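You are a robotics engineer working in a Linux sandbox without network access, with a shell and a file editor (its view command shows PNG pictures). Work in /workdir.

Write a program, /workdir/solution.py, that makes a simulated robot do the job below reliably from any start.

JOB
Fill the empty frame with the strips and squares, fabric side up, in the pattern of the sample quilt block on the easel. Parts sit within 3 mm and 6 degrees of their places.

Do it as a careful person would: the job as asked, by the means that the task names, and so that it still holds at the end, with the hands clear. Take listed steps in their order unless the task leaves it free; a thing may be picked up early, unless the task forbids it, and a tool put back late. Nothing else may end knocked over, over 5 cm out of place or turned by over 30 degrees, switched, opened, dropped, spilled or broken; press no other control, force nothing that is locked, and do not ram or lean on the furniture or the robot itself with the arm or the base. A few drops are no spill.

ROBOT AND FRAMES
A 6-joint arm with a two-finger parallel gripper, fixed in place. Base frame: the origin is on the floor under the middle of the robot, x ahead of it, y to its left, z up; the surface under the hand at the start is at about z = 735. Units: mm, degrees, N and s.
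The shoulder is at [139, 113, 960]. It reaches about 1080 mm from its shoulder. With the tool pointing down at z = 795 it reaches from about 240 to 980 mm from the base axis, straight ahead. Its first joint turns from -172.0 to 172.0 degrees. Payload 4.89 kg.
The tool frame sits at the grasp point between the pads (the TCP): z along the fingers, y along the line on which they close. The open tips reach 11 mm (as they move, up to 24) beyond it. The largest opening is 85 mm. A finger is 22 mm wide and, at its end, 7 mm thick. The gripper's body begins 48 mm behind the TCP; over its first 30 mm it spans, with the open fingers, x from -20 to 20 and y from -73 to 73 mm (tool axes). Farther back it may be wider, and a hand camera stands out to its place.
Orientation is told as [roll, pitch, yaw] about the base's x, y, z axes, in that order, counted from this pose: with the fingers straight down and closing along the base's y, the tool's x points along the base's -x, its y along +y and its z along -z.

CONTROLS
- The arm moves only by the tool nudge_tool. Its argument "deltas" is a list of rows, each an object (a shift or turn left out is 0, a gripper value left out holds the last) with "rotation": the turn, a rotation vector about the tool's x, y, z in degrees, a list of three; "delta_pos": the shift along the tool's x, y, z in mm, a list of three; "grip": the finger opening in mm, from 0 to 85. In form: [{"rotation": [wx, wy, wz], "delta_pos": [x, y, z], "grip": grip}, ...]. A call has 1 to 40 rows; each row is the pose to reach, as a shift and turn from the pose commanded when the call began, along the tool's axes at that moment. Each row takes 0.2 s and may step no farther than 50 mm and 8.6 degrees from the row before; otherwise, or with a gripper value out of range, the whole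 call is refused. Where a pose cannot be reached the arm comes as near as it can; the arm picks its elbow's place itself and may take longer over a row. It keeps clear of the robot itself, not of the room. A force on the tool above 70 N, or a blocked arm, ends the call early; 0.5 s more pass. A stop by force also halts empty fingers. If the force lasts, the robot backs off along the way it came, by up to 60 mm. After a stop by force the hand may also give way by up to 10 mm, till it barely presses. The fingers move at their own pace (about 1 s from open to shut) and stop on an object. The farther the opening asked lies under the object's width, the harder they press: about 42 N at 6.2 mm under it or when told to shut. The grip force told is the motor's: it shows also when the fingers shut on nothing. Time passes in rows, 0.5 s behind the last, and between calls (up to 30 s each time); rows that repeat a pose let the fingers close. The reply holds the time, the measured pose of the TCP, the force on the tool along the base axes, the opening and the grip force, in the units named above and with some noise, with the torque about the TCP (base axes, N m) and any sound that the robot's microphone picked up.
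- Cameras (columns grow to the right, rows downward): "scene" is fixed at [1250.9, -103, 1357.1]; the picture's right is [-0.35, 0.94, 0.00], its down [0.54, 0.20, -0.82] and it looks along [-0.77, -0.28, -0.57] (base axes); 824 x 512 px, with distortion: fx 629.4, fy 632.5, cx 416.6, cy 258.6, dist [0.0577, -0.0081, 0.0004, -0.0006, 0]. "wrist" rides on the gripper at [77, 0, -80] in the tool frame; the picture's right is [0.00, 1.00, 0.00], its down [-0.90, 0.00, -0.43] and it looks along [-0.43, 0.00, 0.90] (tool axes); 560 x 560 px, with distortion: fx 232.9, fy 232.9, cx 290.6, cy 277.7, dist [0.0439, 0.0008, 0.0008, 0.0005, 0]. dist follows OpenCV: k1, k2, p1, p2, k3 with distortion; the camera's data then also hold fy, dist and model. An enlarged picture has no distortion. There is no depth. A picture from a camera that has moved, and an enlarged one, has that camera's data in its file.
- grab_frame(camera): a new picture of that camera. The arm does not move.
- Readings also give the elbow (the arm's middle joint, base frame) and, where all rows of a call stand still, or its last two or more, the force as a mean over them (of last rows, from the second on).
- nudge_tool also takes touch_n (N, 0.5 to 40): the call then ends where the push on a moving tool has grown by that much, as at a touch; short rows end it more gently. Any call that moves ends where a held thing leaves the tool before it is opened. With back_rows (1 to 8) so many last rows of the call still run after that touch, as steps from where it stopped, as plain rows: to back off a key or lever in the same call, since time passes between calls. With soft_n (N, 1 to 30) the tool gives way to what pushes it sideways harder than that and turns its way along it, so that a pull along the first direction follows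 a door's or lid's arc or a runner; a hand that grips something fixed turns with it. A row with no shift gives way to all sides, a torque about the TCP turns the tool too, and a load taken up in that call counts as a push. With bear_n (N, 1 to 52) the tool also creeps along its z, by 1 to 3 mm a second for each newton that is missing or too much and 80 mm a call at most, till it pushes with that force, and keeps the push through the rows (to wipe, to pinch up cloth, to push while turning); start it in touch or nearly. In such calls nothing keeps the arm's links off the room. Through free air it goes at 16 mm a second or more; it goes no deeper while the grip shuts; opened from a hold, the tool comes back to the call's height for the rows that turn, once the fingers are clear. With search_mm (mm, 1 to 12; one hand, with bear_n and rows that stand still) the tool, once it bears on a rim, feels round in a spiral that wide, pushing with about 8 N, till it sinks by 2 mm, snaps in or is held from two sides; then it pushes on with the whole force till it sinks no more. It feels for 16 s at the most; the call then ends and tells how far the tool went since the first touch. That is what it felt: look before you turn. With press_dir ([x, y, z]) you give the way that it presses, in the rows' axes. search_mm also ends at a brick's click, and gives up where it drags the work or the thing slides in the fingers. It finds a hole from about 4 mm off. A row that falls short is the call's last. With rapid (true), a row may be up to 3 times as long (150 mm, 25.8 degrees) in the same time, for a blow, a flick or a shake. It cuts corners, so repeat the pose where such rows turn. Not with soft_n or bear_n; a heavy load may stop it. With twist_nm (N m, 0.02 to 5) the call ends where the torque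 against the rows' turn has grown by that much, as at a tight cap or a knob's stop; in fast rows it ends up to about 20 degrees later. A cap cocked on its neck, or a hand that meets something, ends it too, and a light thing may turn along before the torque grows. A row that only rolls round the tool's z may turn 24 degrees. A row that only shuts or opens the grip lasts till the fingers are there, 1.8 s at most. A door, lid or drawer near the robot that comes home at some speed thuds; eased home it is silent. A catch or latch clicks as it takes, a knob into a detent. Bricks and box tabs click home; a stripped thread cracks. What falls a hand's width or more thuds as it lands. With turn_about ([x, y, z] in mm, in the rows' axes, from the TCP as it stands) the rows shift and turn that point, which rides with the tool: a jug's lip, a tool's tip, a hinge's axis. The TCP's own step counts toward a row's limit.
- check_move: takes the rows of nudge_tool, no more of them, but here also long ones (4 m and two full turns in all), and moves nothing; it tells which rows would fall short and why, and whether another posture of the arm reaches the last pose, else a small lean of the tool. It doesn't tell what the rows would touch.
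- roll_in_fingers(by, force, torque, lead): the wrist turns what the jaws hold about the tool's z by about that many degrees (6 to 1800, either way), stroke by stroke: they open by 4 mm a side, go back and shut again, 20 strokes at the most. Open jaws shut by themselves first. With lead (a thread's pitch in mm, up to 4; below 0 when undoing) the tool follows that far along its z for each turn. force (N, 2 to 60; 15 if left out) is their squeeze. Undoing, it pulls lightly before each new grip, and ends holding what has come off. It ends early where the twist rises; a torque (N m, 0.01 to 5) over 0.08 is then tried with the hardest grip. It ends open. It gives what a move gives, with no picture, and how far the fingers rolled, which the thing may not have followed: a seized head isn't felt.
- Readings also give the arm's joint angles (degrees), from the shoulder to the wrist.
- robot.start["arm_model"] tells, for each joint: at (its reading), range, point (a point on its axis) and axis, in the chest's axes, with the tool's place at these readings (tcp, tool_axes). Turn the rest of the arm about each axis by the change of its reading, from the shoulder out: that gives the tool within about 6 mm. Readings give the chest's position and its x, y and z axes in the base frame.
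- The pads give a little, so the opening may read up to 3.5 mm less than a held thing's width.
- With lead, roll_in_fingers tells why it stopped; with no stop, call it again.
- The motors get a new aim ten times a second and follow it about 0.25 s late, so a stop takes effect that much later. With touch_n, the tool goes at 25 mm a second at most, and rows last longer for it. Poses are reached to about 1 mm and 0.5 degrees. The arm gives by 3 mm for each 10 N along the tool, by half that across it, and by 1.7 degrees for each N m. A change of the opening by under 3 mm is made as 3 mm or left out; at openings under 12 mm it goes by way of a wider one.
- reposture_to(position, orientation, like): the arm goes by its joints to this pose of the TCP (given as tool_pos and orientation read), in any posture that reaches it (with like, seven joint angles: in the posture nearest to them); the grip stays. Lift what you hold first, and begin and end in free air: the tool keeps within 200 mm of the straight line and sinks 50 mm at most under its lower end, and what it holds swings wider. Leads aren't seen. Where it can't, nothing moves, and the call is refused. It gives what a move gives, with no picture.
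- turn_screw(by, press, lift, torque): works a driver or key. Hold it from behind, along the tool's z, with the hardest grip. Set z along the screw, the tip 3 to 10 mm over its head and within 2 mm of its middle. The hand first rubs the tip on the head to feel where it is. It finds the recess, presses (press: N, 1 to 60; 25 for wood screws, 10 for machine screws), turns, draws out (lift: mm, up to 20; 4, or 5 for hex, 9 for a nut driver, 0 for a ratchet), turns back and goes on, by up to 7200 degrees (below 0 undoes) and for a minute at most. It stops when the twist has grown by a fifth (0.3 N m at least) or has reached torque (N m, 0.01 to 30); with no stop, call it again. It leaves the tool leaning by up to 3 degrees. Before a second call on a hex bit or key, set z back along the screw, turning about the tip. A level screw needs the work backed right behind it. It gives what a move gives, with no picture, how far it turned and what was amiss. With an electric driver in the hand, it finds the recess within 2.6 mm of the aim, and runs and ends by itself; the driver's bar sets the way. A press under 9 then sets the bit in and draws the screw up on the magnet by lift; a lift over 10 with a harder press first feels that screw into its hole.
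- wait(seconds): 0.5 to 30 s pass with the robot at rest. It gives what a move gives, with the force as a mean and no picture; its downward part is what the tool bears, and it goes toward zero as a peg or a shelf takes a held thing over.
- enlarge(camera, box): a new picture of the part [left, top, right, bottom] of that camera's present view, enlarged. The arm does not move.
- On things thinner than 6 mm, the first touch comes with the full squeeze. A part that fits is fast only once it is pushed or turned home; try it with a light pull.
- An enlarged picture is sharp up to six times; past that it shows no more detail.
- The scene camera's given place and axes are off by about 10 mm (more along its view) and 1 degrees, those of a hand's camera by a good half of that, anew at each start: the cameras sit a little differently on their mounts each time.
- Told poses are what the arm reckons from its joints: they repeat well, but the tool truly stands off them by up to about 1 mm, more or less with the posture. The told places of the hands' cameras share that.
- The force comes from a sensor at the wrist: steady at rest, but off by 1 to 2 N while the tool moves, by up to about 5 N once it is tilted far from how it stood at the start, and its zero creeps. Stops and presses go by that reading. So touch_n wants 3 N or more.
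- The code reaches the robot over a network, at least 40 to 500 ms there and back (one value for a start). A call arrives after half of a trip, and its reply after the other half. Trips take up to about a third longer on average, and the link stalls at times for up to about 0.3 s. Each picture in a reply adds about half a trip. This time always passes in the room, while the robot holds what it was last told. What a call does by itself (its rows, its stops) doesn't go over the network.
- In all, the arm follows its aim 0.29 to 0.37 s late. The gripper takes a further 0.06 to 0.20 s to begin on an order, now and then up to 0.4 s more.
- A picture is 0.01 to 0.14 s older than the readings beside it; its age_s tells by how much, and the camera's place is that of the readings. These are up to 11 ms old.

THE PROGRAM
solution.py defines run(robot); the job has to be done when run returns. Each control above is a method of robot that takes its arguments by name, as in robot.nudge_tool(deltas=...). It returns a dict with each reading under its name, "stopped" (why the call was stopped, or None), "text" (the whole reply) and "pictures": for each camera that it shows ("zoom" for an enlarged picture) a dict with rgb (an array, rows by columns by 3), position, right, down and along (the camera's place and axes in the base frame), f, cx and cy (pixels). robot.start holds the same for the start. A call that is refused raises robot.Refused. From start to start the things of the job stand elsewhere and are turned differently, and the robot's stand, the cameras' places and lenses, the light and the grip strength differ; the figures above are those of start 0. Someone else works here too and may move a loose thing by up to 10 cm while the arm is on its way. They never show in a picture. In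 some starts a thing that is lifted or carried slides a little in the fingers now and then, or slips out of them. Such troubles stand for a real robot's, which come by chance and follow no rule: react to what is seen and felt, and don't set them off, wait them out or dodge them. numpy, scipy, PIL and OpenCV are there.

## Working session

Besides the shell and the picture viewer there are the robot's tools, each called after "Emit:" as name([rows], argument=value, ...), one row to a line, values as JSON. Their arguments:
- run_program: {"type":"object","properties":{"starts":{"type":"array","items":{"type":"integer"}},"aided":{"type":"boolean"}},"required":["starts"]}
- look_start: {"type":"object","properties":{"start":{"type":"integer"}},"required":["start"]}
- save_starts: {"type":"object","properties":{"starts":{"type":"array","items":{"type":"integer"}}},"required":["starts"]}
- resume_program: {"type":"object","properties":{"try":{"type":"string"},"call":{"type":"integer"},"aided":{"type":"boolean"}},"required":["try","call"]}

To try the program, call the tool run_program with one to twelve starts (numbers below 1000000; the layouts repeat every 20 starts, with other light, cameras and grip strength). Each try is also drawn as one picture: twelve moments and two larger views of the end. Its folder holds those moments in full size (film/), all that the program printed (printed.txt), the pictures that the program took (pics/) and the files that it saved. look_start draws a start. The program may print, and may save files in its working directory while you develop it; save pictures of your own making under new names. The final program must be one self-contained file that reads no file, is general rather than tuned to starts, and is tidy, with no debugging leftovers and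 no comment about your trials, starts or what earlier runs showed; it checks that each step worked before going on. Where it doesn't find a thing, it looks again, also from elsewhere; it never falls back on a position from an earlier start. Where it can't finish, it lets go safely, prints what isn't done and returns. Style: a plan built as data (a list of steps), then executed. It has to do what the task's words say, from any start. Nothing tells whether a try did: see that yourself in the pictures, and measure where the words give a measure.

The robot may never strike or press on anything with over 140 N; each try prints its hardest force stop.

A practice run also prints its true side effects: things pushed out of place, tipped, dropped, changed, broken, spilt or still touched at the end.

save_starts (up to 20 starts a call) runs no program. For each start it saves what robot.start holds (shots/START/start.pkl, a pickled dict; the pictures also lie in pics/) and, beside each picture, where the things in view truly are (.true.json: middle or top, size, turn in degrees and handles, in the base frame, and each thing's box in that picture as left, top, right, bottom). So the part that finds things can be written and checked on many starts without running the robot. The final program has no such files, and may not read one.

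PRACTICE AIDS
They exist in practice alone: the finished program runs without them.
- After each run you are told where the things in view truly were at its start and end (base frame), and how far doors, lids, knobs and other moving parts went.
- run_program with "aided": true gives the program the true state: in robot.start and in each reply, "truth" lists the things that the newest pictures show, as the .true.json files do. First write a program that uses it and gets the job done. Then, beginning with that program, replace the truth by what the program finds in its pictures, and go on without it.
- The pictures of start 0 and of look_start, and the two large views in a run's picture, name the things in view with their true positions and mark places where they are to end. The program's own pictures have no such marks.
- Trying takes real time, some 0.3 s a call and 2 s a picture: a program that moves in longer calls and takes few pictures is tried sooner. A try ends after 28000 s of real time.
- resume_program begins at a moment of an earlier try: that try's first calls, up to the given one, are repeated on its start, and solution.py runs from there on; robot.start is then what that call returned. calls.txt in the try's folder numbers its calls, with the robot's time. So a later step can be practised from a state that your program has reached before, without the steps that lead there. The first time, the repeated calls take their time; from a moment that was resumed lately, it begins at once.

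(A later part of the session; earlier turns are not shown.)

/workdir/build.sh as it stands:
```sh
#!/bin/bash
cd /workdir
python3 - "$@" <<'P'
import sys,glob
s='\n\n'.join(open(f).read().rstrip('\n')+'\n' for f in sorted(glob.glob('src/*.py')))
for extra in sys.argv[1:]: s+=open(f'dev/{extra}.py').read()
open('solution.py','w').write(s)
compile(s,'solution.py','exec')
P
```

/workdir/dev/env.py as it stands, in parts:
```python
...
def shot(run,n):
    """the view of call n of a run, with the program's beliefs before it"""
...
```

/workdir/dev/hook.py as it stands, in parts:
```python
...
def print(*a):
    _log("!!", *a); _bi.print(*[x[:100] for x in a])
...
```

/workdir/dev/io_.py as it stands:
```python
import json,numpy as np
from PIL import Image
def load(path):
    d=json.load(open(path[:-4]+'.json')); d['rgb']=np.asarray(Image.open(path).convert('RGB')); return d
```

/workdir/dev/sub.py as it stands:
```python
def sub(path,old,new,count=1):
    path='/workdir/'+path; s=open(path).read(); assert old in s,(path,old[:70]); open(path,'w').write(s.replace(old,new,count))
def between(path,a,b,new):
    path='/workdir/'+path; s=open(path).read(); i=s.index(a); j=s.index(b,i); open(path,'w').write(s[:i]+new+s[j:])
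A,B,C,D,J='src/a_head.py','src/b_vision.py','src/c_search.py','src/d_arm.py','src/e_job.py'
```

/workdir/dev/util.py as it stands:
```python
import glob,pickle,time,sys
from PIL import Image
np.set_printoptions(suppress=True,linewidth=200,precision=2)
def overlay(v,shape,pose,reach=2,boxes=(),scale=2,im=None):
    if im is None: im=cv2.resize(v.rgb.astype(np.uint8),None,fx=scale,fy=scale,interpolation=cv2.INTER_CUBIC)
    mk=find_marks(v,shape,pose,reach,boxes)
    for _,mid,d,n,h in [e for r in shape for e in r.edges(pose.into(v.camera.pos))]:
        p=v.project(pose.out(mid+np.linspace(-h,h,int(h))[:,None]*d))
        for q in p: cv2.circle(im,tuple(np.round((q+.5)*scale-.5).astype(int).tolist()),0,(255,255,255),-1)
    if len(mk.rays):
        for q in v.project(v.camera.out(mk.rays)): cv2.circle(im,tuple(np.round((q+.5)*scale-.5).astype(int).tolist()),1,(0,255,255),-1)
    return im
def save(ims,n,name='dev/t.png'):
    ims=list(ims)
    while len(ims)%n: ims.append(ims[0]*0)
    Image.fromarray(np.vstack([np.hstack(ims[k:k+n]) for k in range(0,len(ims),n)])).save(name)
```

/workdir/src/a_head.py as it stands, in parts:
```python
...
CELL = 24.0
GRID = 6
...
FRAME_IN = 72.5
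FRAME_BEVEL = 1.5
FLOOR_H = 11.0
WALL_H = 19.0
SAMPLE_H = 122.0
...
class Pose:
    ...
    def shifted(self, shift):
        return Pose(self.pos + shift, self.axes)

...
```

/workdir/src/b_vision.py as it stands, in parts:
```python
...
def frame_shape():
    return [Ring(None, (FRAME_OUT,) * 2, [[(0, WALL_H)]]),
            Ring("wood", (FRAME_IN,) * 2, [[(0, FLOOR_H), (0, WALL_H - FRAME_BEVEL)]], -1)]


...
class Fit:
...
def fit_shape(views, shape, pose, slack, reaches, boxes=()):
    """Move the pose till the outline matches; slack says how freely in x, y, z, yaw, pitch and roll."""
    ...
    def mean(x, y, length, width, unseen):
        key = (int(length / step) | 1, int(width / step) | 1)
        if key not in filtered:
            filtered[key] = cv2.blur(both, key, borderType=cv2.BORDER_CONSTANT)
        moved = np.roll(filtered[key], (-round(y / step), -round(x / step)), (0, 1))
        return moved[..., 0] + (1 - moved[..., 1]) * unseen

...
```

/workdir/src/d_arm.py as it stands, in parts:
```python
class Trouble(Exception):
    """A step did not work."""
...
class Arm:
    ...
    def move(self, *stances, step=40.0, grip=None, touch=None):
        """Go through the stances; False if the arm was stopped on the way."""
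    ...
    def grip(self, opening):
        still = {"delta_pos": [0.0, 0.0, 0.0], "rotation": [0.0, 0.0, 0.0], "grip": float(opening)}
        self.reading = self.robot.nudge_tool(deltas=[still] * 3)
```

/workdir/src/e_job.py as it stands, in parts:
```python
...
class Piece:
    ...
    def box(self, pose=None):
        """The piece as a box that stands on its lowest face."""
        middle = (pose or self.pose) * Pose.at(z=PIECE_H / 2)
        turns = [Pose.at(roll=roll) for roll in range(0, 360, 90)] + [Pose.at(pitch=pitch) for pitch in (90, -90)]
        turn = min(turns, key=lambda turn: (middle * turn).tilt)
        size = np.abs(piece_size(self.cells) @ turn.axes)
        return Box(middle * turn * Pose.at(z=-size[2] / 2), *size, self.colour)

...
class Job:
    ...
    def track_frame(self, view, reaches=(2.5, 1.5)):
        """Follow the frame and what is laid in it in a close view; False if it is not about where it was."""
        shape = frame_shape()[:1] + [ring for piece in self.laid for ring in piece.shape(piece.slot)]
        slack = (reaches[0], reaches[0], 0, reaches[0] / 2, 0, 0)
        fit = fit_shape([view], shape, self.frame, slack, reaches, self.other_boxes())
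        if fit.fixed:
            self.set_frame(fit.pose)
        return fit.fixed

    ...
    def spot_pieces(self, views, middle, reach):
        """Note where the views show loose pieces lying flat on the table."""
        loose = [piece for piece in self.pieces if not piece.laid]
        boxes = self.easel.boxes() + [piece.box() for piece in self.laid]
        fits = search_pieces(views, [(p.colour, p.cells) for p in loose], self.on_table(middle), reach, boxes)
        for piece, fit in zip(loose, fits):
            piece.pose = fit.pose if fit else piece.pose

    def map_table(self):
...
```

View /workdir/dev/t.png

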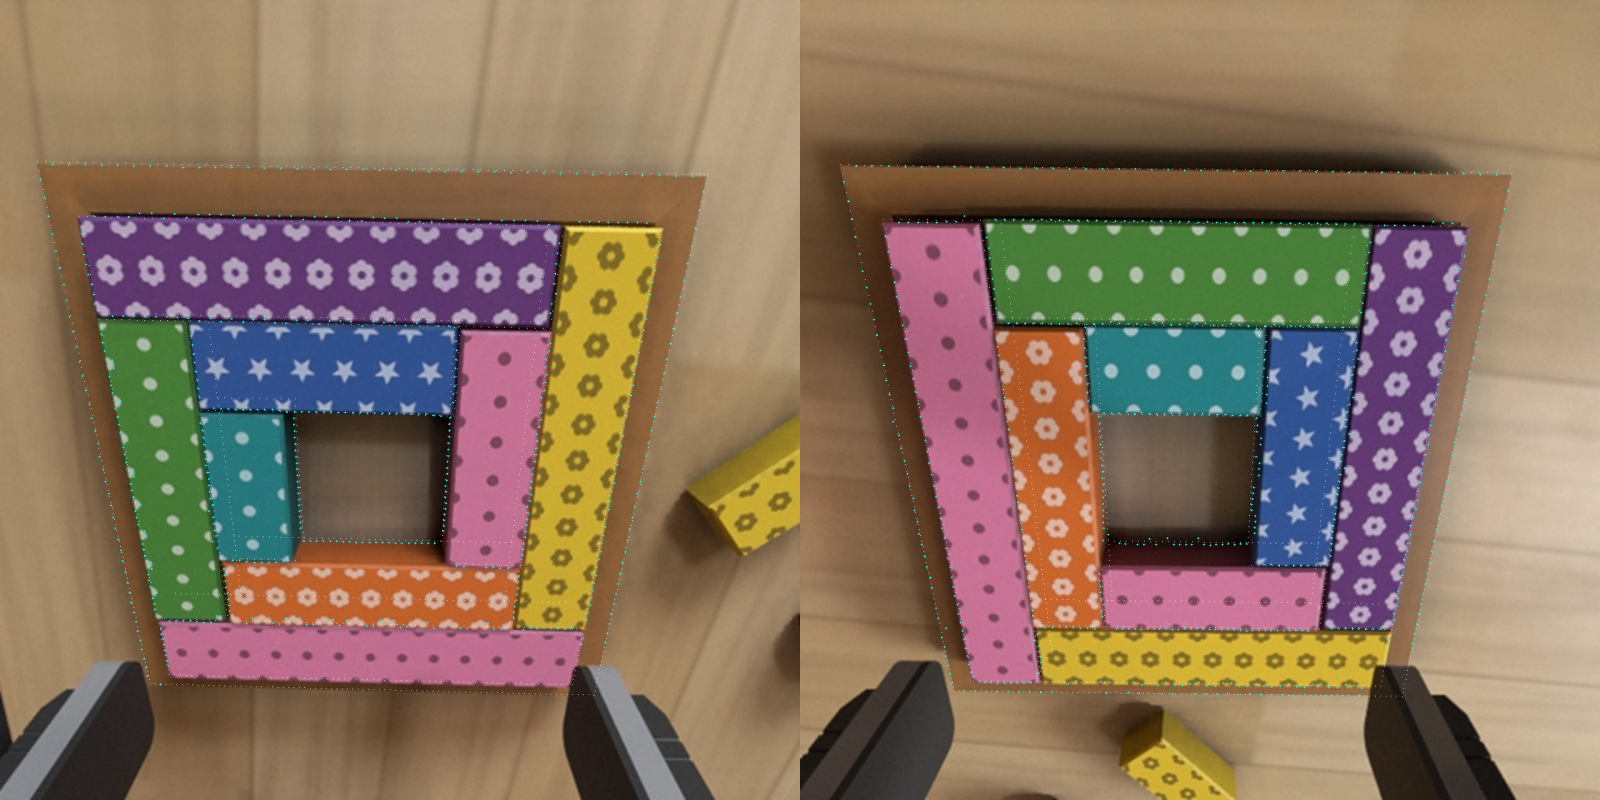

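```bash
cd /workdir && cat > dev/t11.py <<'P'
exec(open('dev/env.py').read())
import re
res=[]
for run in ('016_start51','016_start44','017_start54','015_start23'):
    L=open(f'runs/{run}/log.txt').read()
    for n in re.findall(r'> look_at_block\n(?:   #.*\n)*  fit#(\d+)',L):
        v,m=shot('runs/'+run,int(n))
        laid=[p for p in m['pieces'] if p.laid]
        boxes=m['easel'].boxes()+[p.box() for p in m['pieces'] if p.pose]
        row=[]
        for k in (0,0.5,0.9):
            def room(p):
                c=p.slot.pos[:2]; 
                if p.cells==1: return np.zeros(3)
                y=p.slot.axes[:,1]; return -y*np.sign(y@p.slot.pos)
            shape=frame_shape()[:1]+[r for p in laid for r in p.shape(p.slot.shifted(-room(p)*k))]
            f=fit_shape([v],shape,m['frame'],(6,6,0,3,0,0),(6,3,1.5),boxes)
            row+=[min(f.hits[w].sum()/f.sought[w].sum() for w in (f.lengthwise,~f.lengthwise))]
        res.append(row)
res=np.array(res); print(res.min(0),np.percentile(res,10,axis=0),res.mean(0))
P
python3 dev/t11.py
```

```text
[0.31 0.67 0.58] [0.59 0.76 0.66] [0.77 0.85 0.77]
```

```bash
cd /workdir && python3 - <<'P'
exec(open('dev/sub.py').read())
sub(A,"FRAME_BEVEL = 1.5\n","FRAME_BEVEL = 1.5\nPLAY = FRAME_IN - GRID * CELL / 2\n")
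sub(J,'''        shape = frame_shape()[:1] + [ring for piece in self.laid for ring in piece.shape(piece.slot)]
''','''        shape = frame_shape()[:1]
        for piece in self.laid:
            shape += piece.shape(piece.slot.shifted(-piece.room * PLAY))
''')
sub(J,'''            piece.pose = fit.pose if fit else piece.pose
''','''            if fit and (fit.sound or not piece.pose):
                piece.pose = fit.pose
''')
P
cat > dev/drop.py <<'P'


# ---- practice only: let pieces go over the frame ----
_travel = Job.travel; _dropped = set(); _R = {}
def _t(self, goal, grip=None):
    rng = _R.setdefault("rng", np.random.default_rng(int(abs(self.mount[0]) * 1e6)))
    if self.load and self.load.straight and self.load.piece not in _dropped and np.linalg.norm(goal[:2] - self.frame.pos[:2]) < 75:
        _dropped.add(self.load.piece)
        if rng.random() < 0.6:
            dist = np.linalg.norm(goal[:3] - self.arm.aim[:3]); back = rng.uniform(0, 110)
            f = max(1 - back / dist, 0); a = self.arm.aim.copy()
            _travel(self, a + (goal - a) * max(f - 25 / dist, 0))
            self.arm.move(a + (goal - a) * f, step=8, grip=32)
            self.arm.grip(17)
            raise Trouble(f"DROP {back:.0f} mm short")
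    return _travel(self, goal, grip)
Job.travel = _t
P
./build.sh hook drop
```

```text
(no output)
```

Emit:
run_program(starts=[48,49,50,52], aided=true)

```text
start 48: the program ran to its end; ended at 1741 s after 688 calls; force stops 0; side effects: none; picture: runs/018_start48/film.png
truly, at the start (base frame, mm): empty frame middle [368.0, -465.0, 744.0], turned -178.0 degrees; red square middle [251.0, -344.0, 744.0], turned -168.0 degrees; white square middle [405.0, -617.0, 744.0], turned -21.0 degrees; yellow short strip middle [557.0, -623.0, 744.0], turned 167.0 degrees; teal short strip middle [527.0, -551.0, 744.0], turned -43.0 degrees; blue short strip middle [528.0, -471.0, 744.0], turned 8.0 degrees; pink short strip middle [313.0, -624.0, 744.0], turned -40.0 degrees; orange strip middle [544.0, -324.0, 744.0], turned 115.0 degrees; green strip middle [409.0, -326.0, 744.0], turned 17.0 degrees; purple long strip middle [199.0, -636.0, 744.0], turned 114.0 degrees; yellow long strip middle [190.0, -363.0, 744.0], turned 73.0 degrees; pink long strip middle [664.0, -457.0, 744.0], turned -167.0 degrees; quilt block sample middle [365.0, -755.0, 830.0], turned 178.0 degrees
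truly, at the end (base frame, mm): empty frame middle [367.0, -465.0, 744.0], turned -178.0 degrees; red square middle [251.0, -344.0, 744.0], turned -168.0 degrees; yellow short strip middle [508.0, -419.0, 744.0], turned 19.0 degrees; teal short strip middle [366.0, -428.0, 755.0], turned 2.0 degrees; blue short strip middle [403.0, -451.0, 755.0], turned 92.0 degrees; pink short strip middle [380.0, -501.0, 755.0], turned 2.0 degrees; orange strip middle [330.0, -466.0, 755.0], turned 92.0 degrees; green strip middle [365.0, -404.0, 755.0], turned 2.0 degrees; purple long strip middle [427.0, -450.0, 755.0], turned 92.0 degrees; yellow long strip middle [381.0, -525.0, 755.0], turned 2.0 degrees; pink long strip middle [306.0, -467.0, 755.0], turned -88.0 degrees; lantern roof middle [740.0, -615.0, 761.0], turned -176.0 degrees; battery tea light middle [780.0, -435.0, 753.0], turned -180.0 degrees; quilt block sample middle [365.0, -755.0, 830.0], turned 178.0 degrees
lay the yellow strip of 5 cells: DROP 5 mm short
lay the purple strip of 5 cells: DROP 89 mm short
lay the blue strip of 3 cells: DROP 103 mm short
lay the yellow strip of 2 cells: DROP 94 mm short
lay the yellow strip of 2 cells: the yellow strip of 2 cells could not be set straight
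lay the yellow strip of 2 cells: the arm fell short of its aim
lay the yellow strip of 2 cells: the arm fell short of its aim
lay the yellow strip of 2 cells: the arm fell short of its aim
lay the yellow strip of 2 cells: the arm fell short of its aim
lay the yellow strip of 2 cells: the arm fell short of its aim
lay the yellow strip of 2 cells: the arm fell short of its aim
withdraw: the arm fell short of its aim
withdraw: the arm fell short of its aim
withdraw: the arm fell short of its aim
Not done: lay the yellow strip of 2 cells; lay the red square; lay the white square; check the block

start 49: the program ran to its end; ended at 3126 s after 1459 calls; force stops 0; side effects: none; picture: runs/018_start49/film.png
truly, at the start (base frame, mm): empty frame middle [363.0, -489.0, 744.0], turned 180.0 degrees; red square middle [325.0, -663.0, 744.0], turned -66.0 degrees; white square middle [286.0, -360.0, 744.0], turned 124.0 degrees; yellow short strip middle [459.0, -359.0, 744.0], turned 32.0 degrees; teal short strip middle [581.0, -549.0, 744.0], turned 100.0 degrees; blue short strip middle [516.0, -537.0, 744.0], turned -89.0 degrees; pink short strip middle [556.0, -649.0, 744.0], turned -177.0 degrees; orange strip middle [552.0, -417.0, 744.0], turned 164.0 degrees; green strip middle [173.0, -321.0, 744.0], turned 40.0 degrees; purple long strip middle [216.0, -714.0, 744.0], turned -120.0 degrees; yellow long strip middle [211.0, -492.0, 744.0], turned -64.0 degrees; pink long strip middle [683.0, -435.0, 744.0], turned 114.0 degrees; quilt block sample middle [372.0, -779.0, 830.0], turned -176.0 degrees
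truly, at the end (base frame, mm): empty frame middle [362.0, -489.0, 744.0], turned 180.0 degrees; red square middle [320.0, -668.0, 744.0], turned -51.0 degrees; white square middle [286.0, -360.0, 744.0], turned 124.0 degrees; yellow short strip middle [368.0, -344.0, 744.0], turned 92.0 degrees; teal short strip middle [362.0, -452.0, 755.0], turned 180.0 degrees; blue short strip middle [398.0, -478.0, 755.0], turned -90.0 degrees; pink short strip middle [373.0, -526.0, 755.0], turned 180.0 degrees; orange strip middle [325.0, -489.0, 755.0], turned -90.0 degrees; green strip middle [362.0, -428.0, 755.0], turned 0.0 degrees; purple long strip middle [422.0, -477.0, 755.0], turned -90.0 degrees; yellow long strip middle [373.0, -550.0, 755.0], turned 0.0 degrees; pink long strip middle [301.0, -489.0, 755.0], turned 90.0 degrees; battery tea light middle [780.0, -435.0, 753.0], turned -180.0 degrees; quilt block sample middle [372.0, -779.0, 830.0], turned -176.0 degrees
lay the yellow strip of 5 cells: DROP 5 mm short
lay the purple strip of 5 cells: DROP 89 mm short
lay the blue strip of 3 cells: DROP 103 mm short
lay the yellow strip of 2 cells: DROP 94 mm short
lay the yellow strip of 2 cells: the yellow strip of 2 cells could not be set straight
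lay the yellow strip of 2 cells: the yellow strip of 2 cells could not be set straight
lay the yellow strip of 2 cells: the yellow strip of 2 cells could not be set straight
lay the yellow strip of 2 cells: the yellow strip of 2 cells could not be set straight
lay the yellow strip of 2 cells: the yellow strip of 2 cells could not be set straight
lay the yellow strip of 2 cells: the yellow strip of 2 cells could not be set straight
lay the yellow strip of 2 cells: the yellow strip of 2 cells could not be set straight
Not done: lay the yellow strip of 2 cells; lay the red square; lay the white square; check the block

start 50: the program ran to its end; ended at 3023 s after 1147 calls; force stops 0; side effects: none; picture: runs/018_start50/film.png
truly, at the start (base frame, mm): empty frame middle [385.0, -576.0, 744.0], turned 171.0 degrees; red square middle [256.0, -603.0, 744.0], turned 145.0 degrees; white square middle [341.0, -439.0, 744.0], turned 6.0 degrees; yellow short strip middle [184.0, -442.0, 744.0], turned -167.0 degrees; teal short strip middle [481.0, -716.0, 744.0], turned 79.0 degrees; blue short strip middle [576.0, -473.0, 744.0], turned -8.0 degrees; pink short strip middle [610.0, -643.0, 744.0], turned 117.0 degrees; orange strip middle [675.0, -454.0, 744.0], turned -101.0 degrees; green strip middle [194.0, -561.0, 744.0], turned 93.0 degrees; purple long strip middle [206.0, -674.0, 744.0], turned 13.0 degrees; yellow long strip middle [192.0, -816.0, 744.0], turned -84.0 degrees; pink long strip middle [613.0, -559.0, 744.0], turned 179.0 degrees
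truly, at the end (base frame, mm): empty frame middle [385.0, -576.0, 744.0], turned 171.0 degrees; red square middle [256.0, -603.0, 744.0], turned 145.0 degrees; white square middle [341.0, -439.0, 744.0], turned 6.0 degrees; yellow short strip middle [184.0, -442.0, 744.0], turned -167.0 degrees; teal short strip middle [481.0, -716.0, 744.0], turned 79.0 degrees; blue short strip middle [576.0, -473.0, 744.0], turned -8.0 degrees; pink short strip middle [610.0, -643.0, 744.0], turned 117.0 degrees; orange strip middle [675.0, -454.0, 744.0], turned -101.0 degrees; green strip middle [194.0, -561.0, 744.0], turned 93.0 degrees; purple long strip middle [203.0, -674.0, 744.0], turned 13.0 degrees; yellow long strip middle [291.0, -720.0, 744.0], turned -80.0 degrees; pink long strip middle [325.0, -566.0, 755.0], turned -99.0 degrees; quilt block sample middle [405.0, -853.0, 830.0], turned -165.0 degrees; lantern roof middle [740.0, -715.0, 761.0], turned -176.0 degrees
lay the yellow strip of 5 cells: DROP 5 mm short
lay the yellow strip of 5 cells: the yellow strip of 5 cells could not be set straight
lay the yellow strip of 5 cells: the yellow strip of 5 cells could not be set straight
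lay the yellow strip of 5 cells: the arm was stopped: stopped in row 5: the held thing left the tool
lay the yellow strip of 5 cells: the yellow strip of 5 cells could not be set straight
lay the yellow strip of 5 cells: the arm was stopped: stopped in row 5: the held thing left the tool
lay the yellow strip of 5 cells: the yellow strip of 5 cells could not be set straight
lay the yellow strip of 5 cells: the yellow strip of 5 cells could not be set straight
Not done: lay the yellow strip of 5 cells; lay the purple strip of 5 cells; lay the green strip of 4

start 52: the program ran to its end; ended at 1160 s after 576 calls; force stops 0; side effects: none; picture: runs/018_start52/film.png
truly, at the start (base frame, mm): empty frame middle [622.0, -1.0, 744.0], turned -135.0 degrees; red square middle [463.0, 29.0, 744.0], turned 6.0 degrees; white square middle [684.0, 320.0, 744.0], turned 168.0 degrees; yellow short strip middle [887.0, -47.0, 744.0], turned 3.0 degrees; teal short strip middle [481.0, -75.0, 744.0], turned 145.0 degrees; blue short strip middle [871.0, 95.0, 744.0], turned -18.0 degrees; pink short strip middle [599.0, -169.0, 744.0], turned 164.0 degrees; orange strip middle [558.0, 164.0, 744.0], turned -125.0 degrees; green strip middle [365.0, -79.0, 744.0], turned -75.0 degrees; purple long strip middle [620.0, -323.0, 744.0], turned -164.0 degrees; yellow long strip middle [471.0, -196.0, 744.0], turned 123.0 degrees; pink long strip middle [703.0, 182.0, 744.0], turned -160.0 degrees; quilt block sample middle [811.0, -216.0, 830.0], turned -151.0 degrees
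truly, at the end (base frame, mm): empty frame middle [622.0, -1.0, 744.0], turned -135.0 degrees; red square middle [621.0, 16.0, 755.0], turned 135.0 degrees; white square middle [639.0, -1.0, 755.0], turned 135.0 degrees; yellow short strip middle [613.0, -10.0, 755.0], turned -45.0 degrees; teal short strip middle [596.0, 25.0, 755.0], turned -135.0 degrees; blue short strip middle [639.0, 34.0, 755.0], turned -45.0 degrees; pink short strip middle [656.0, -18.0, 755.0], turned -135.0 degrees; orange strip middle [596.0, -26.0, 755.0], turned -45.0 degrees; green strip middle [579.0, 42.0, 755.0], turned -135.0 degrees; purple long strip middle [656.0, 51.0, 755.0], turned 135.0 degrees; yellow long strip middle [673.0, -35.0, 755.0], turned 45.0 degrees; pink long strip middle [578.0, -43.0, 755.0], turned 135.0 degrees; quilt block sample middle [811.0, -216.0, 830.0], turned -151.0 degrees
lay the yellow strip of 5 cells: DROP 5 mm short
lay the purple strip of 5 cells: DROP 89 mm short
lay the purple strip of 5 cells: the purple strip of 5 cells does not lie flat
lay the blue strip of 3 cells: DROP 103 mm short
lay the yellow strip of 2 cells: DROP 94 mm short
lay the yellow strip of 2 cells: the fingers met something at the yellow strip of 2 cells
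lay the yellow strip of 2 cells: the fingers met something at the yellow strip of 2 cells
lay the yellow strip of 2 cells: the fingers met something at the yellow strip of 2 cells
lay the yellow strip of 2 cells: the yellow strip of 2 cells was not gripped
lay the yellow strip of 2 cells: the fingers met something at the yellow strip of 2 cells
lay the yellow strip of 2 cells: the yellow strip of 2 cells has slipped
lay the red square: DROP 80 mm short
lay the white square: DROP 95 mm short
The block is laid.
```

```bash
cd /workdir && f() { grep -v "^   #\|fit#" runs/$1/log.txt | grep -A$3 "$2" | cut -c1-190; echo ======; }; f 018_start50 "DROP 5" 50; f 018_start49 "DROP 94" 40
```

```text
!! lay the yellow strip of 5 cells: DROP 5 mm short
> recover
> lay the yellow strip of 5 cells
> look_round
  print 0.000
> study the yellow strip of 5 cells
< study True [array([ 354.66, -703.61,  752.71,  166.27,    0.03,  179.24])] cpu 6.3
> take the yellow strip of 5 cells
< take in hand [ -0.76  -0.   -15.89 180.    -0.07 180.  ] w 23.999999999999996 cpu 0.0
> set_aside
> look_round
  print 0.000
> study the yellow strip of 5 cells
< study True [array([ 289.37, -720.18,  752.96,   93.92,    0.01, -179.68])] cpu 6.5
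> take the yellow strip of 5 cells
< take in hand [  -0.6     0.    -16.05 -180.      0.01 -180.  ] w 23.999999999999996 cpu 0.0
> set_aside
> look_round
  print 0.000
> study the yellow strip of 5 cells
< study True [array([ 297.52, -719.05,  752.9 ,  101.07,    0.05, -179.66])] cpu 6.5
> take the yellow strip of 5 cells
< take in hand [ -0.99  -0.   -16.4  180.    -0.15 180.  ] w 23.999999999999996 cpu 0.0
> set_aside
> look_round
  print 0.000
> study the yellow strip of 5 cells
< study True [array([ 293.78, -720.02,  753.09,  101.25,    0.08, -179.45])] cpu 6.7
> take the yellow strip of 5 cells
< take in hand [  -0.8    -0.    -16.42 -180.     -0.22  180.  ] w 23.999999999999996 cpu 0.0
> set_aside
> look_round
  print 0.000
> study the yellow strip of 5 cells
< study True [array([ 289.19, -721.01,  752.93,  101.2 ,    0.11, -179.95])] cpu 6.4
> take the yellow strip of 5 cells
< take in hand [ -1.25  -0.   -16.67 180.    -0.29 180.  ] w 23.999999999999996 cpu 0.0
> set_aside
> look_round
  print 0.000
> study the yellow strip of 5 cells
< study True [array([ 291.5 , -720.36,  752.91,   99.75,    0.09, -179.78])] cpu 7.2
> take the yellow strip of 5 cells
< take in hand [ -0.88  -0.   -16.1  180.    -0.01 180.  ] w 23.999999999999996 cpu 0.0
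> set_aside
!! lay the yellow strip of 5 cells: the yellow strip of 5 cells could not be set straight
> recover
> lay the yellow strip of 5 cells
> look_round
  print 0.000
> study the yellow strip of 5 cells
======
!! lay the yellow strip of 2 cells: DROP 94 mm short
> recover
> lay the yellow strip of 2 cells
> look_round
  print 0.000
> study the yellow strip of 2 cells
< study True [array([ 427.62, -349.16,  751.78,   19.66,    0.22, -179.11])] cpu 5.4
> take the yellow strip of 2 cells
< take in hand [  -0.46   -0.    -15.62   -0.     -0.08 -180.  ] w 23.999999999999996 cpu 0.0
> set_aside
> look_round
  print 0.000
> study the yellow strip of 2 cells
< study True [array([ 366.04, -340.75,  752.2 ,   72.27,    0.04,  177.03])] cpu 5.1
> take the yellow strip of 2 cells
< take in hand [ -0.24   0.   -15.73  -0.    -0.06 180.  ] w 23.999999999999996 cpu 0.0
> set_aside
> look_round
  print 0.000
> study the yellow strip of 2 cells
< study True [array([ 361.86, -338.57,  752.12,   65.58,    0.03,  176.75])] cpu 5.6
> take the yellow strip of 2 cells
< take in hand [ -0.25   0.   -16.3    0.     0.02 180.  ] w 23.999999999999996 cpu 0.0
> set_aside
> look_round
  print 0.000
> study the yellow strip of 2 cells
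< study True [array([ 368.93, -344.27,  752.17,   79.66,    0.11,  177.02])] cpu 6.0
> take the yellow strip of 2 cells
< take in hand [  0.21   0.   -16.24  -0.     0.31 180.  ] w 23.999999999999996 cpu 0.0
> set_aside
> look_round
  print 0.000
> study the yellow strip of 2 cells
< study True [array([ 364.61, -345.08,  752.02,   90.8 ,    0.14,  177.53])] cpu 5.8
> take the yellow strip of 2 cells
< take in hand [  -0.42   -0.    -16.81    0.      0.23 -180.  ] w 23.999999999999996 cpu 0.0
> set_aside
> look_round
  print 0.000
> study the yellow strip of 2 cells
======
```

```bash
cd /workdir && grep -A22 -m1 "^> set_aside" runs/018_start50/log.txt | cut -c1-200; echo; grep -n -m3 -B12 "fell short" runs/018_start48/log.txt | cut -c1-220 | head -50; python3 - <<'P'
exec(open('/workdir/dev/env.py').read())
M=pickle.load(open('runs/018_start50/meta.pkl','rb'))
last=None
for m in M[:70]:
    t=m['truth'].get('yellow long strip')
    if t:
        s={a:b for a,b in t.items() if a not in('name','box')}
        if s!=last: print(m['n'],s)
        last=s
P
```

```text
> set_aside
   #86 t193 n18  [325.9, -714.6, 822.1] [-65.0, 0.0, -79.6] F [1.1, 0.9, 1.1] M [-0.08, -0.05, 0.06] op 24.1 22.6  
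   #87 t195 n4  [325.9, -714.7, 791.6] [-65.0, 0.0, -79.6] F [0.8, 1.4, 1.7] M [-0.11, -0.15, 0.12] op 24.1 22.3  
   #88 t199 n17 T [325.7, -714.8, 768.7] [-65.0, 0.0, -79.6] F [1.3, 1.5, 1.6] M [-0.13, -0.11, 0.13] op 24.1 22.0  
   #89 t201 n3  [325.8, -714.9, 768.8] [-65.0, -0.1, -80.0] F [1.25, 1.27, 1.85] M [-0.14, -0.11, 0.15] op 31.3 0.0  
   #90 t203 n6  [348.4, -710.3, 778.9] [-65.0, -0.1, -79.9] F [0.7, 1.0, 1.6] M [-0.11, -0.09, 0.08] op 31.3 0.1  
   #91 t205 n5  [348.2, -710.4, 824.2] [-65.0, -0.1, -79.9] F [0.9, 1.5, 1.3] M [-0.12, -0.04, 0.14] op 31.3 0.1  
> look_round
   #92 t211 n25  [311.5, -715.8, 1050.2] [0.0, -0.2, 39.4] F [0.2, -0.2, -0.6] M [0.03, 0.02, 0.0] op 84.7 0.1  
   #94 t215 n16  [311.8, -716.4, 1050.2] [-0.1, -0.3, -80.9] F [0.1, 0.1, -0.4] M [0.0, 0.01, 0.0] op 84.7 0.1  
   #96 t219 n16  [311.9, -716.4, 1050.0] [0.2, 0.2, 159.2] F [0.0, 0.1, -0.4] M [0.01, 0.0, 0.0] op 84.7 0.1  
   #98 t226 n16  [289.5, -720.9, 824.1] [0.2, -0.1, -85.9] F [0.1, 0.1, 0.2] M [0.0, 0.01, 0.01] op 36.4 0.2  
  fit#99 yellow d [-0.25 -0.48  0.   -0.27  0.    0.  ] [ 8 40  8 39] [ 8 40  8 40] 0.99 
  print 0.000
> study the yellow strip of 5 cells
   #100 t235 n21  [313.9, -762.1, 845.3] [0.0, -0.1, 121.9] F [-0.3, 0.3, -0.8] M [-0.02, -0.04, 0.0] op 85.3 0.1  
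   #102 t239 n13  [329.4, -693.8, 845.0] [0.3, -0.1, -148.4] F [-0.2, -0.5, -0.1] M [0.08, -0.05, -0.02] op 85.3 0.1  
   #104 t242 n13  [260.8, -677.5, 844.7] [-0.1, -0.1, -58.3] F [0.2, -0.1, -0.3] M [0.03, 0.03, 0.01] op 85.3 0.1  
   #106 t246 n13  [244.5, -746.5, 844.9] [0.0, 0.0, 31.9] F [0.4, 0.5, -0.4] M [-0.05, 0.03, 0.03] op 85.3 0.0  
  fit#107 None d [-0.03  0.22  0.    0.01  0.   -0.  ] [13 34  0  0] [13 34  0  0] 1.0 
< study True [array([ 289.37, -720.18,  752.96,   93.92,    0.01, -179.68])] cpu 6.5
> take the yellow strip of 5 cells
   #108 t254 n16  [290.2, -720.4, 824.2] [-0.2, 0.0, -86.2] F [-0.3, 0.2, -0.1] M [0.0, -0.05, 0.01] op 36.4 0.1  

706-   #521 t1330 n4  [511.1, -417.8, 782.9] [0.0, 0.0, 15.9] F [0.6, 0.4, 0.4] M [-0.03, 0.07, 0.0] op 36.5 0.1  
707-   #522 t1332 n9 T [511.2, -418.2, 768.7] [0.0, 0.0, 15.9] F [0.1, 0.7, 0.3] M [-0.08, 0.02, -0.02] op 36.5 0.0  
708-   #523 t1335 n3  [511.2, -418.2, 768.8] [0.0, 0.0, 15.9] F [0.27, 0.62, 0.37] M [-0.09, 0.06, -0.01] op 23.9 22.8  
709-   #524 t1337 n5  [510.7, -417.7, 809.2] [0.0, 0.0, 15.9] F [0.2, 0.3, -0.5] M [-0.04, 0.04, -0.01] op 23.9 22.9  
710-< take in hand [  -0.51   -0.    -16.2     0.      0.1  -180.  ] w 23.999999999999996 cpu 0.0
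711-> set_aside
712-   #525 t1342 n10  [520.3, -456.2, 822.6] [65.2, 0.0, 19.5] F [-1.0, 0.2, 1.0] M [-0.17, -0.11, -0.15] op 23.9 22.8  
713-   #526 t1344 n4  [520.0, -456.4, 792.6] [65.1, 0.0, 19.5] F [-2.1, -0.1, 1.9] M [-0.27, -0.21, -0.28] op 23.9 23.0  
714-   #527 t1348 n17 T [520.0, -456.3, 769.0] [65.1, 0.0, 19.5] F [-0.3, -0.1, 2.4] M [-0.34, -0.13, -0.06] op 23.9 22.8  
715-   #528 t1350 n3  [520.0, -456.3, 769.0] [65.1, 0.0, 19.5] F [-0.21, -0.03, 2.4] M [-0.34, -0.13, -0.05] op 31.2 0.0  
716-   #529 t1352 n6  [526.7, -475.7, 779.5] [64.9, 0.0, 19.6] F [-0.9, 0.2, 1.1] M [-0.18, -0.1, -0.14] op 31.2 0.1  
717-   #530 t1354 n5  [526.8, -475.7, 790.4] [64.8, 0.0, 19.5] F [-1.2, -0.3, 0.9] M [-0.11, -0.12, -0.21] op 31.2 0.0  
718:!! lay the yellow strip of 2 cells: the arm fell short of its aim
--
739-   #550 t1401 n4  [513.1, -413.5, 783.1] [0.8, -0.1, 2.9] F [-0.5, -0.2, 0.7] M [0.04, -0.07, -0.01] op 35.7 0.0  
740-   #551 t1404 n9 T [513.2, -413.2, 768.7] [0.8, -0.1, 2.9] F [-0.2, 0.4, -0.1] M [-0.04, -0.03, 0.0] op 35.7 0.1  
741-   #552 t1407 n3  [513.2, -413.3, 768.8] [0.8, -0.1, 2.9] F [-0.3, 0.3, 0.02] M [0.0, -0.05, 0.0] op 23.9 24.1  
742-   #553 t1409 n5  [513.2, -413.3, 808.2] [0.8, -0.1, 2.9] F [0.0, 0.4, -0.3] M [-0.04, 0.0, -0.03] op 23.9 24.9  
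743-< take in hand [   0.4    -0.    -16.28   -0.     -0.09 -180.  ] w 23.999999999999996 cpu 0.0
744-> set_aside
745-   #554 t1413 n12  [519.0, -455.9, 822.5] [64.9, -0.2, 20.2] F [-1.8, 0.0, 0.4] M [-0.08, -0.13, -0.27] op 23.9 24.3  
746-   #555 t1415 n4  [518.9, -456.1, 791.6] [64.9, -0.2, 20.2] F [-1.8, 0.5, 1.4] M [-0.25, -0.17, -0.23] op 23.9 24.3  
747-   #556 t1420 n17 T [518.9, -456.1, 768.7] [64.9, -0.2, 20.2] F [-0.9, 0.7, 1.0] M [-0.22, -0.11, -0.11] op 23.9 24.4  
748-   #557 t1422 n3  [518.9, -456.1, 768.7] [64.9, -0.2, 20.2] F [-0.78, 0.67, 1.34] M [-0.23, -0.11, -0.11] op 31.2 0.0  
749-   #558 t1424 n7  [526.2, -475.6, 779.5] [64.8, -0.2, 20.2] F [-0.9, 1.5, 0.7] M [-0.21, -0.09, -0.09] op 31.2 0.0  
750-   #559 t1426 n5  [525.7, -475.0, 812.4] [64.7, -0.2, 20.2] F [-1.6, 0.7, 0.5] M [-0.14, -0.11, -0.19] op 31.2 0.0  
751:!! lay the yellow strip of 2 cells: the arm fell short of its aim
--
772-   #579 t1475 n4  [503.1, -417.2, 782.9] [0.5, 0.0, 31.7] F [0.3, 0.3, -0.1] M [-0.03, 0.05, 0.0] op 36.5 0.0  
773-   #580 t1478 n8 T [502.9, -417.2, 768.1] [0.5, 0.0, 31.7] F [0.2, 0.5, 0.2] M [-0.06, 0.03, -0.01] op 36.5 0.1  
774-   #581 t1481 n3  [503.0, -417.2, 768.1] [0.5, 0.0, 31.7] F [0.15, 0.35, 0.29] M [-0.03, 0.03, 0.0] op 23.9 23.2  
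775-   #582 t1483 n5  [503.0, -416.7, 808.3] [0.5, 0.0, 31.7] F [-0.3, 0.7, -0.9] M [-0.09, -0.05, -0.03] op 23.9 23.0  
776-< take in hand [   0.39   -0.    -15.46    0.     -0.24 -180.  ] w 23.999999999999996 cpu 0.0
777-> set_aside
778-   #583 t1487 n11  [518.9, -454.9, 822.3] [65.0, 0.0, 20.0] F [-1.2, 0.6, 0.9] M [-0.2, -0.13, -0.15] op 23.9 23.0  
779-   #584 t1489 n4  [519.2, -454.9, 791.6] [64.9, 0.0, 20.1] F [-1.0, 0.5, 1.7] M [-0.29, -0.15, -0.12] op 23.9 22.8  
780-   #585 t1494 n17 T [519.0, -455.0, 768.8] [65.0, 0.0, 20.1] F [-0.8, 0.3, 0.4] M [-0.11, -0.06, -0.11] op 23.9 23.4  
781-   #586 t1495 n3  [519.0, -455.0, 768.9] [65.0, 0.0, 20.1] F [-0.71, 0.27, 0.45] M [-0.11, -0.07, -0.1] op 31.2 0.1  
782-   #587 t1498 n7  [525.8, -475.4, 779.2] [64.9, 0.0, 20.0] F [-1.7, 0.5, 0.8] M [-0.16, -0.13, -0.21] op 31.2 0.1  
783-   #588 t1500 n5  [525.4, -474.5, 812.0] [64.9, 0.0, 20.0] F [-1.8, 0.3, 1.0] M [-0.17, -0.17, -0.26] op 31.2 0.1  
784:!! lay the yellow strip of 2 cells: the arm fell short of its aim
4 {'centre': [192.0, -816.0, 744.0], 'size': [120.0, 24.0, 18.0], 'yaw': -84.0, 'tilt': 0, 'foot_top_z': [735.0, 753.0]}
66 {'centre': [366.0, -655.0, 784.0], 'size': [120.0, 24.0, 18.0], 'yaw': -17.0, 'tilt': 0, 'foot_top_z': [774.0, 793.0]}
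93 {'centre': [289.0, -720.0, 744.0], 'size': [120.0, 24.0, 18.0], 'yaw': -86.0, 'tilt': 180, 'foot_top_z': [735.0, 753.0]}
120 {'centre': [298.0, -718.0, 744.0], 'size': [120.0, 24.0, 18.0], 'yaw': -79.0, 'tilt': 180, 'foot_top_z': [735.0, 753.0]}
147 {'centre': [294.0, -719.0, 744.0], 'size': [120.0, 24.0, 18.0], 'yaw': -79.0, 'tilt': 180, 'foot_top_z': [735.0, 753.0]}
174 {'centre': [289.0, -720.0, 744.0], 'size': [120.0, 24.0, 18.0], 'yaw': -79.0, 'tilt': 180, 'foot_top_z': [735.0, 753.0]}
201 {'centre': [292.0, -720.0, 744.0], 'size': [120.0, 24.0, 18.0], 'yaw': -80.0, 'tilt': 180, 'foot_top_z': [735.0, 753.0]}
230 {'centre': [284.0, -720.0, 744.0], 'size': [120.0, 24.0, 18.0], 'yaw': -84.0, 'tilt': 180, 'foot_top_z': [735.0, 753.0]}
```

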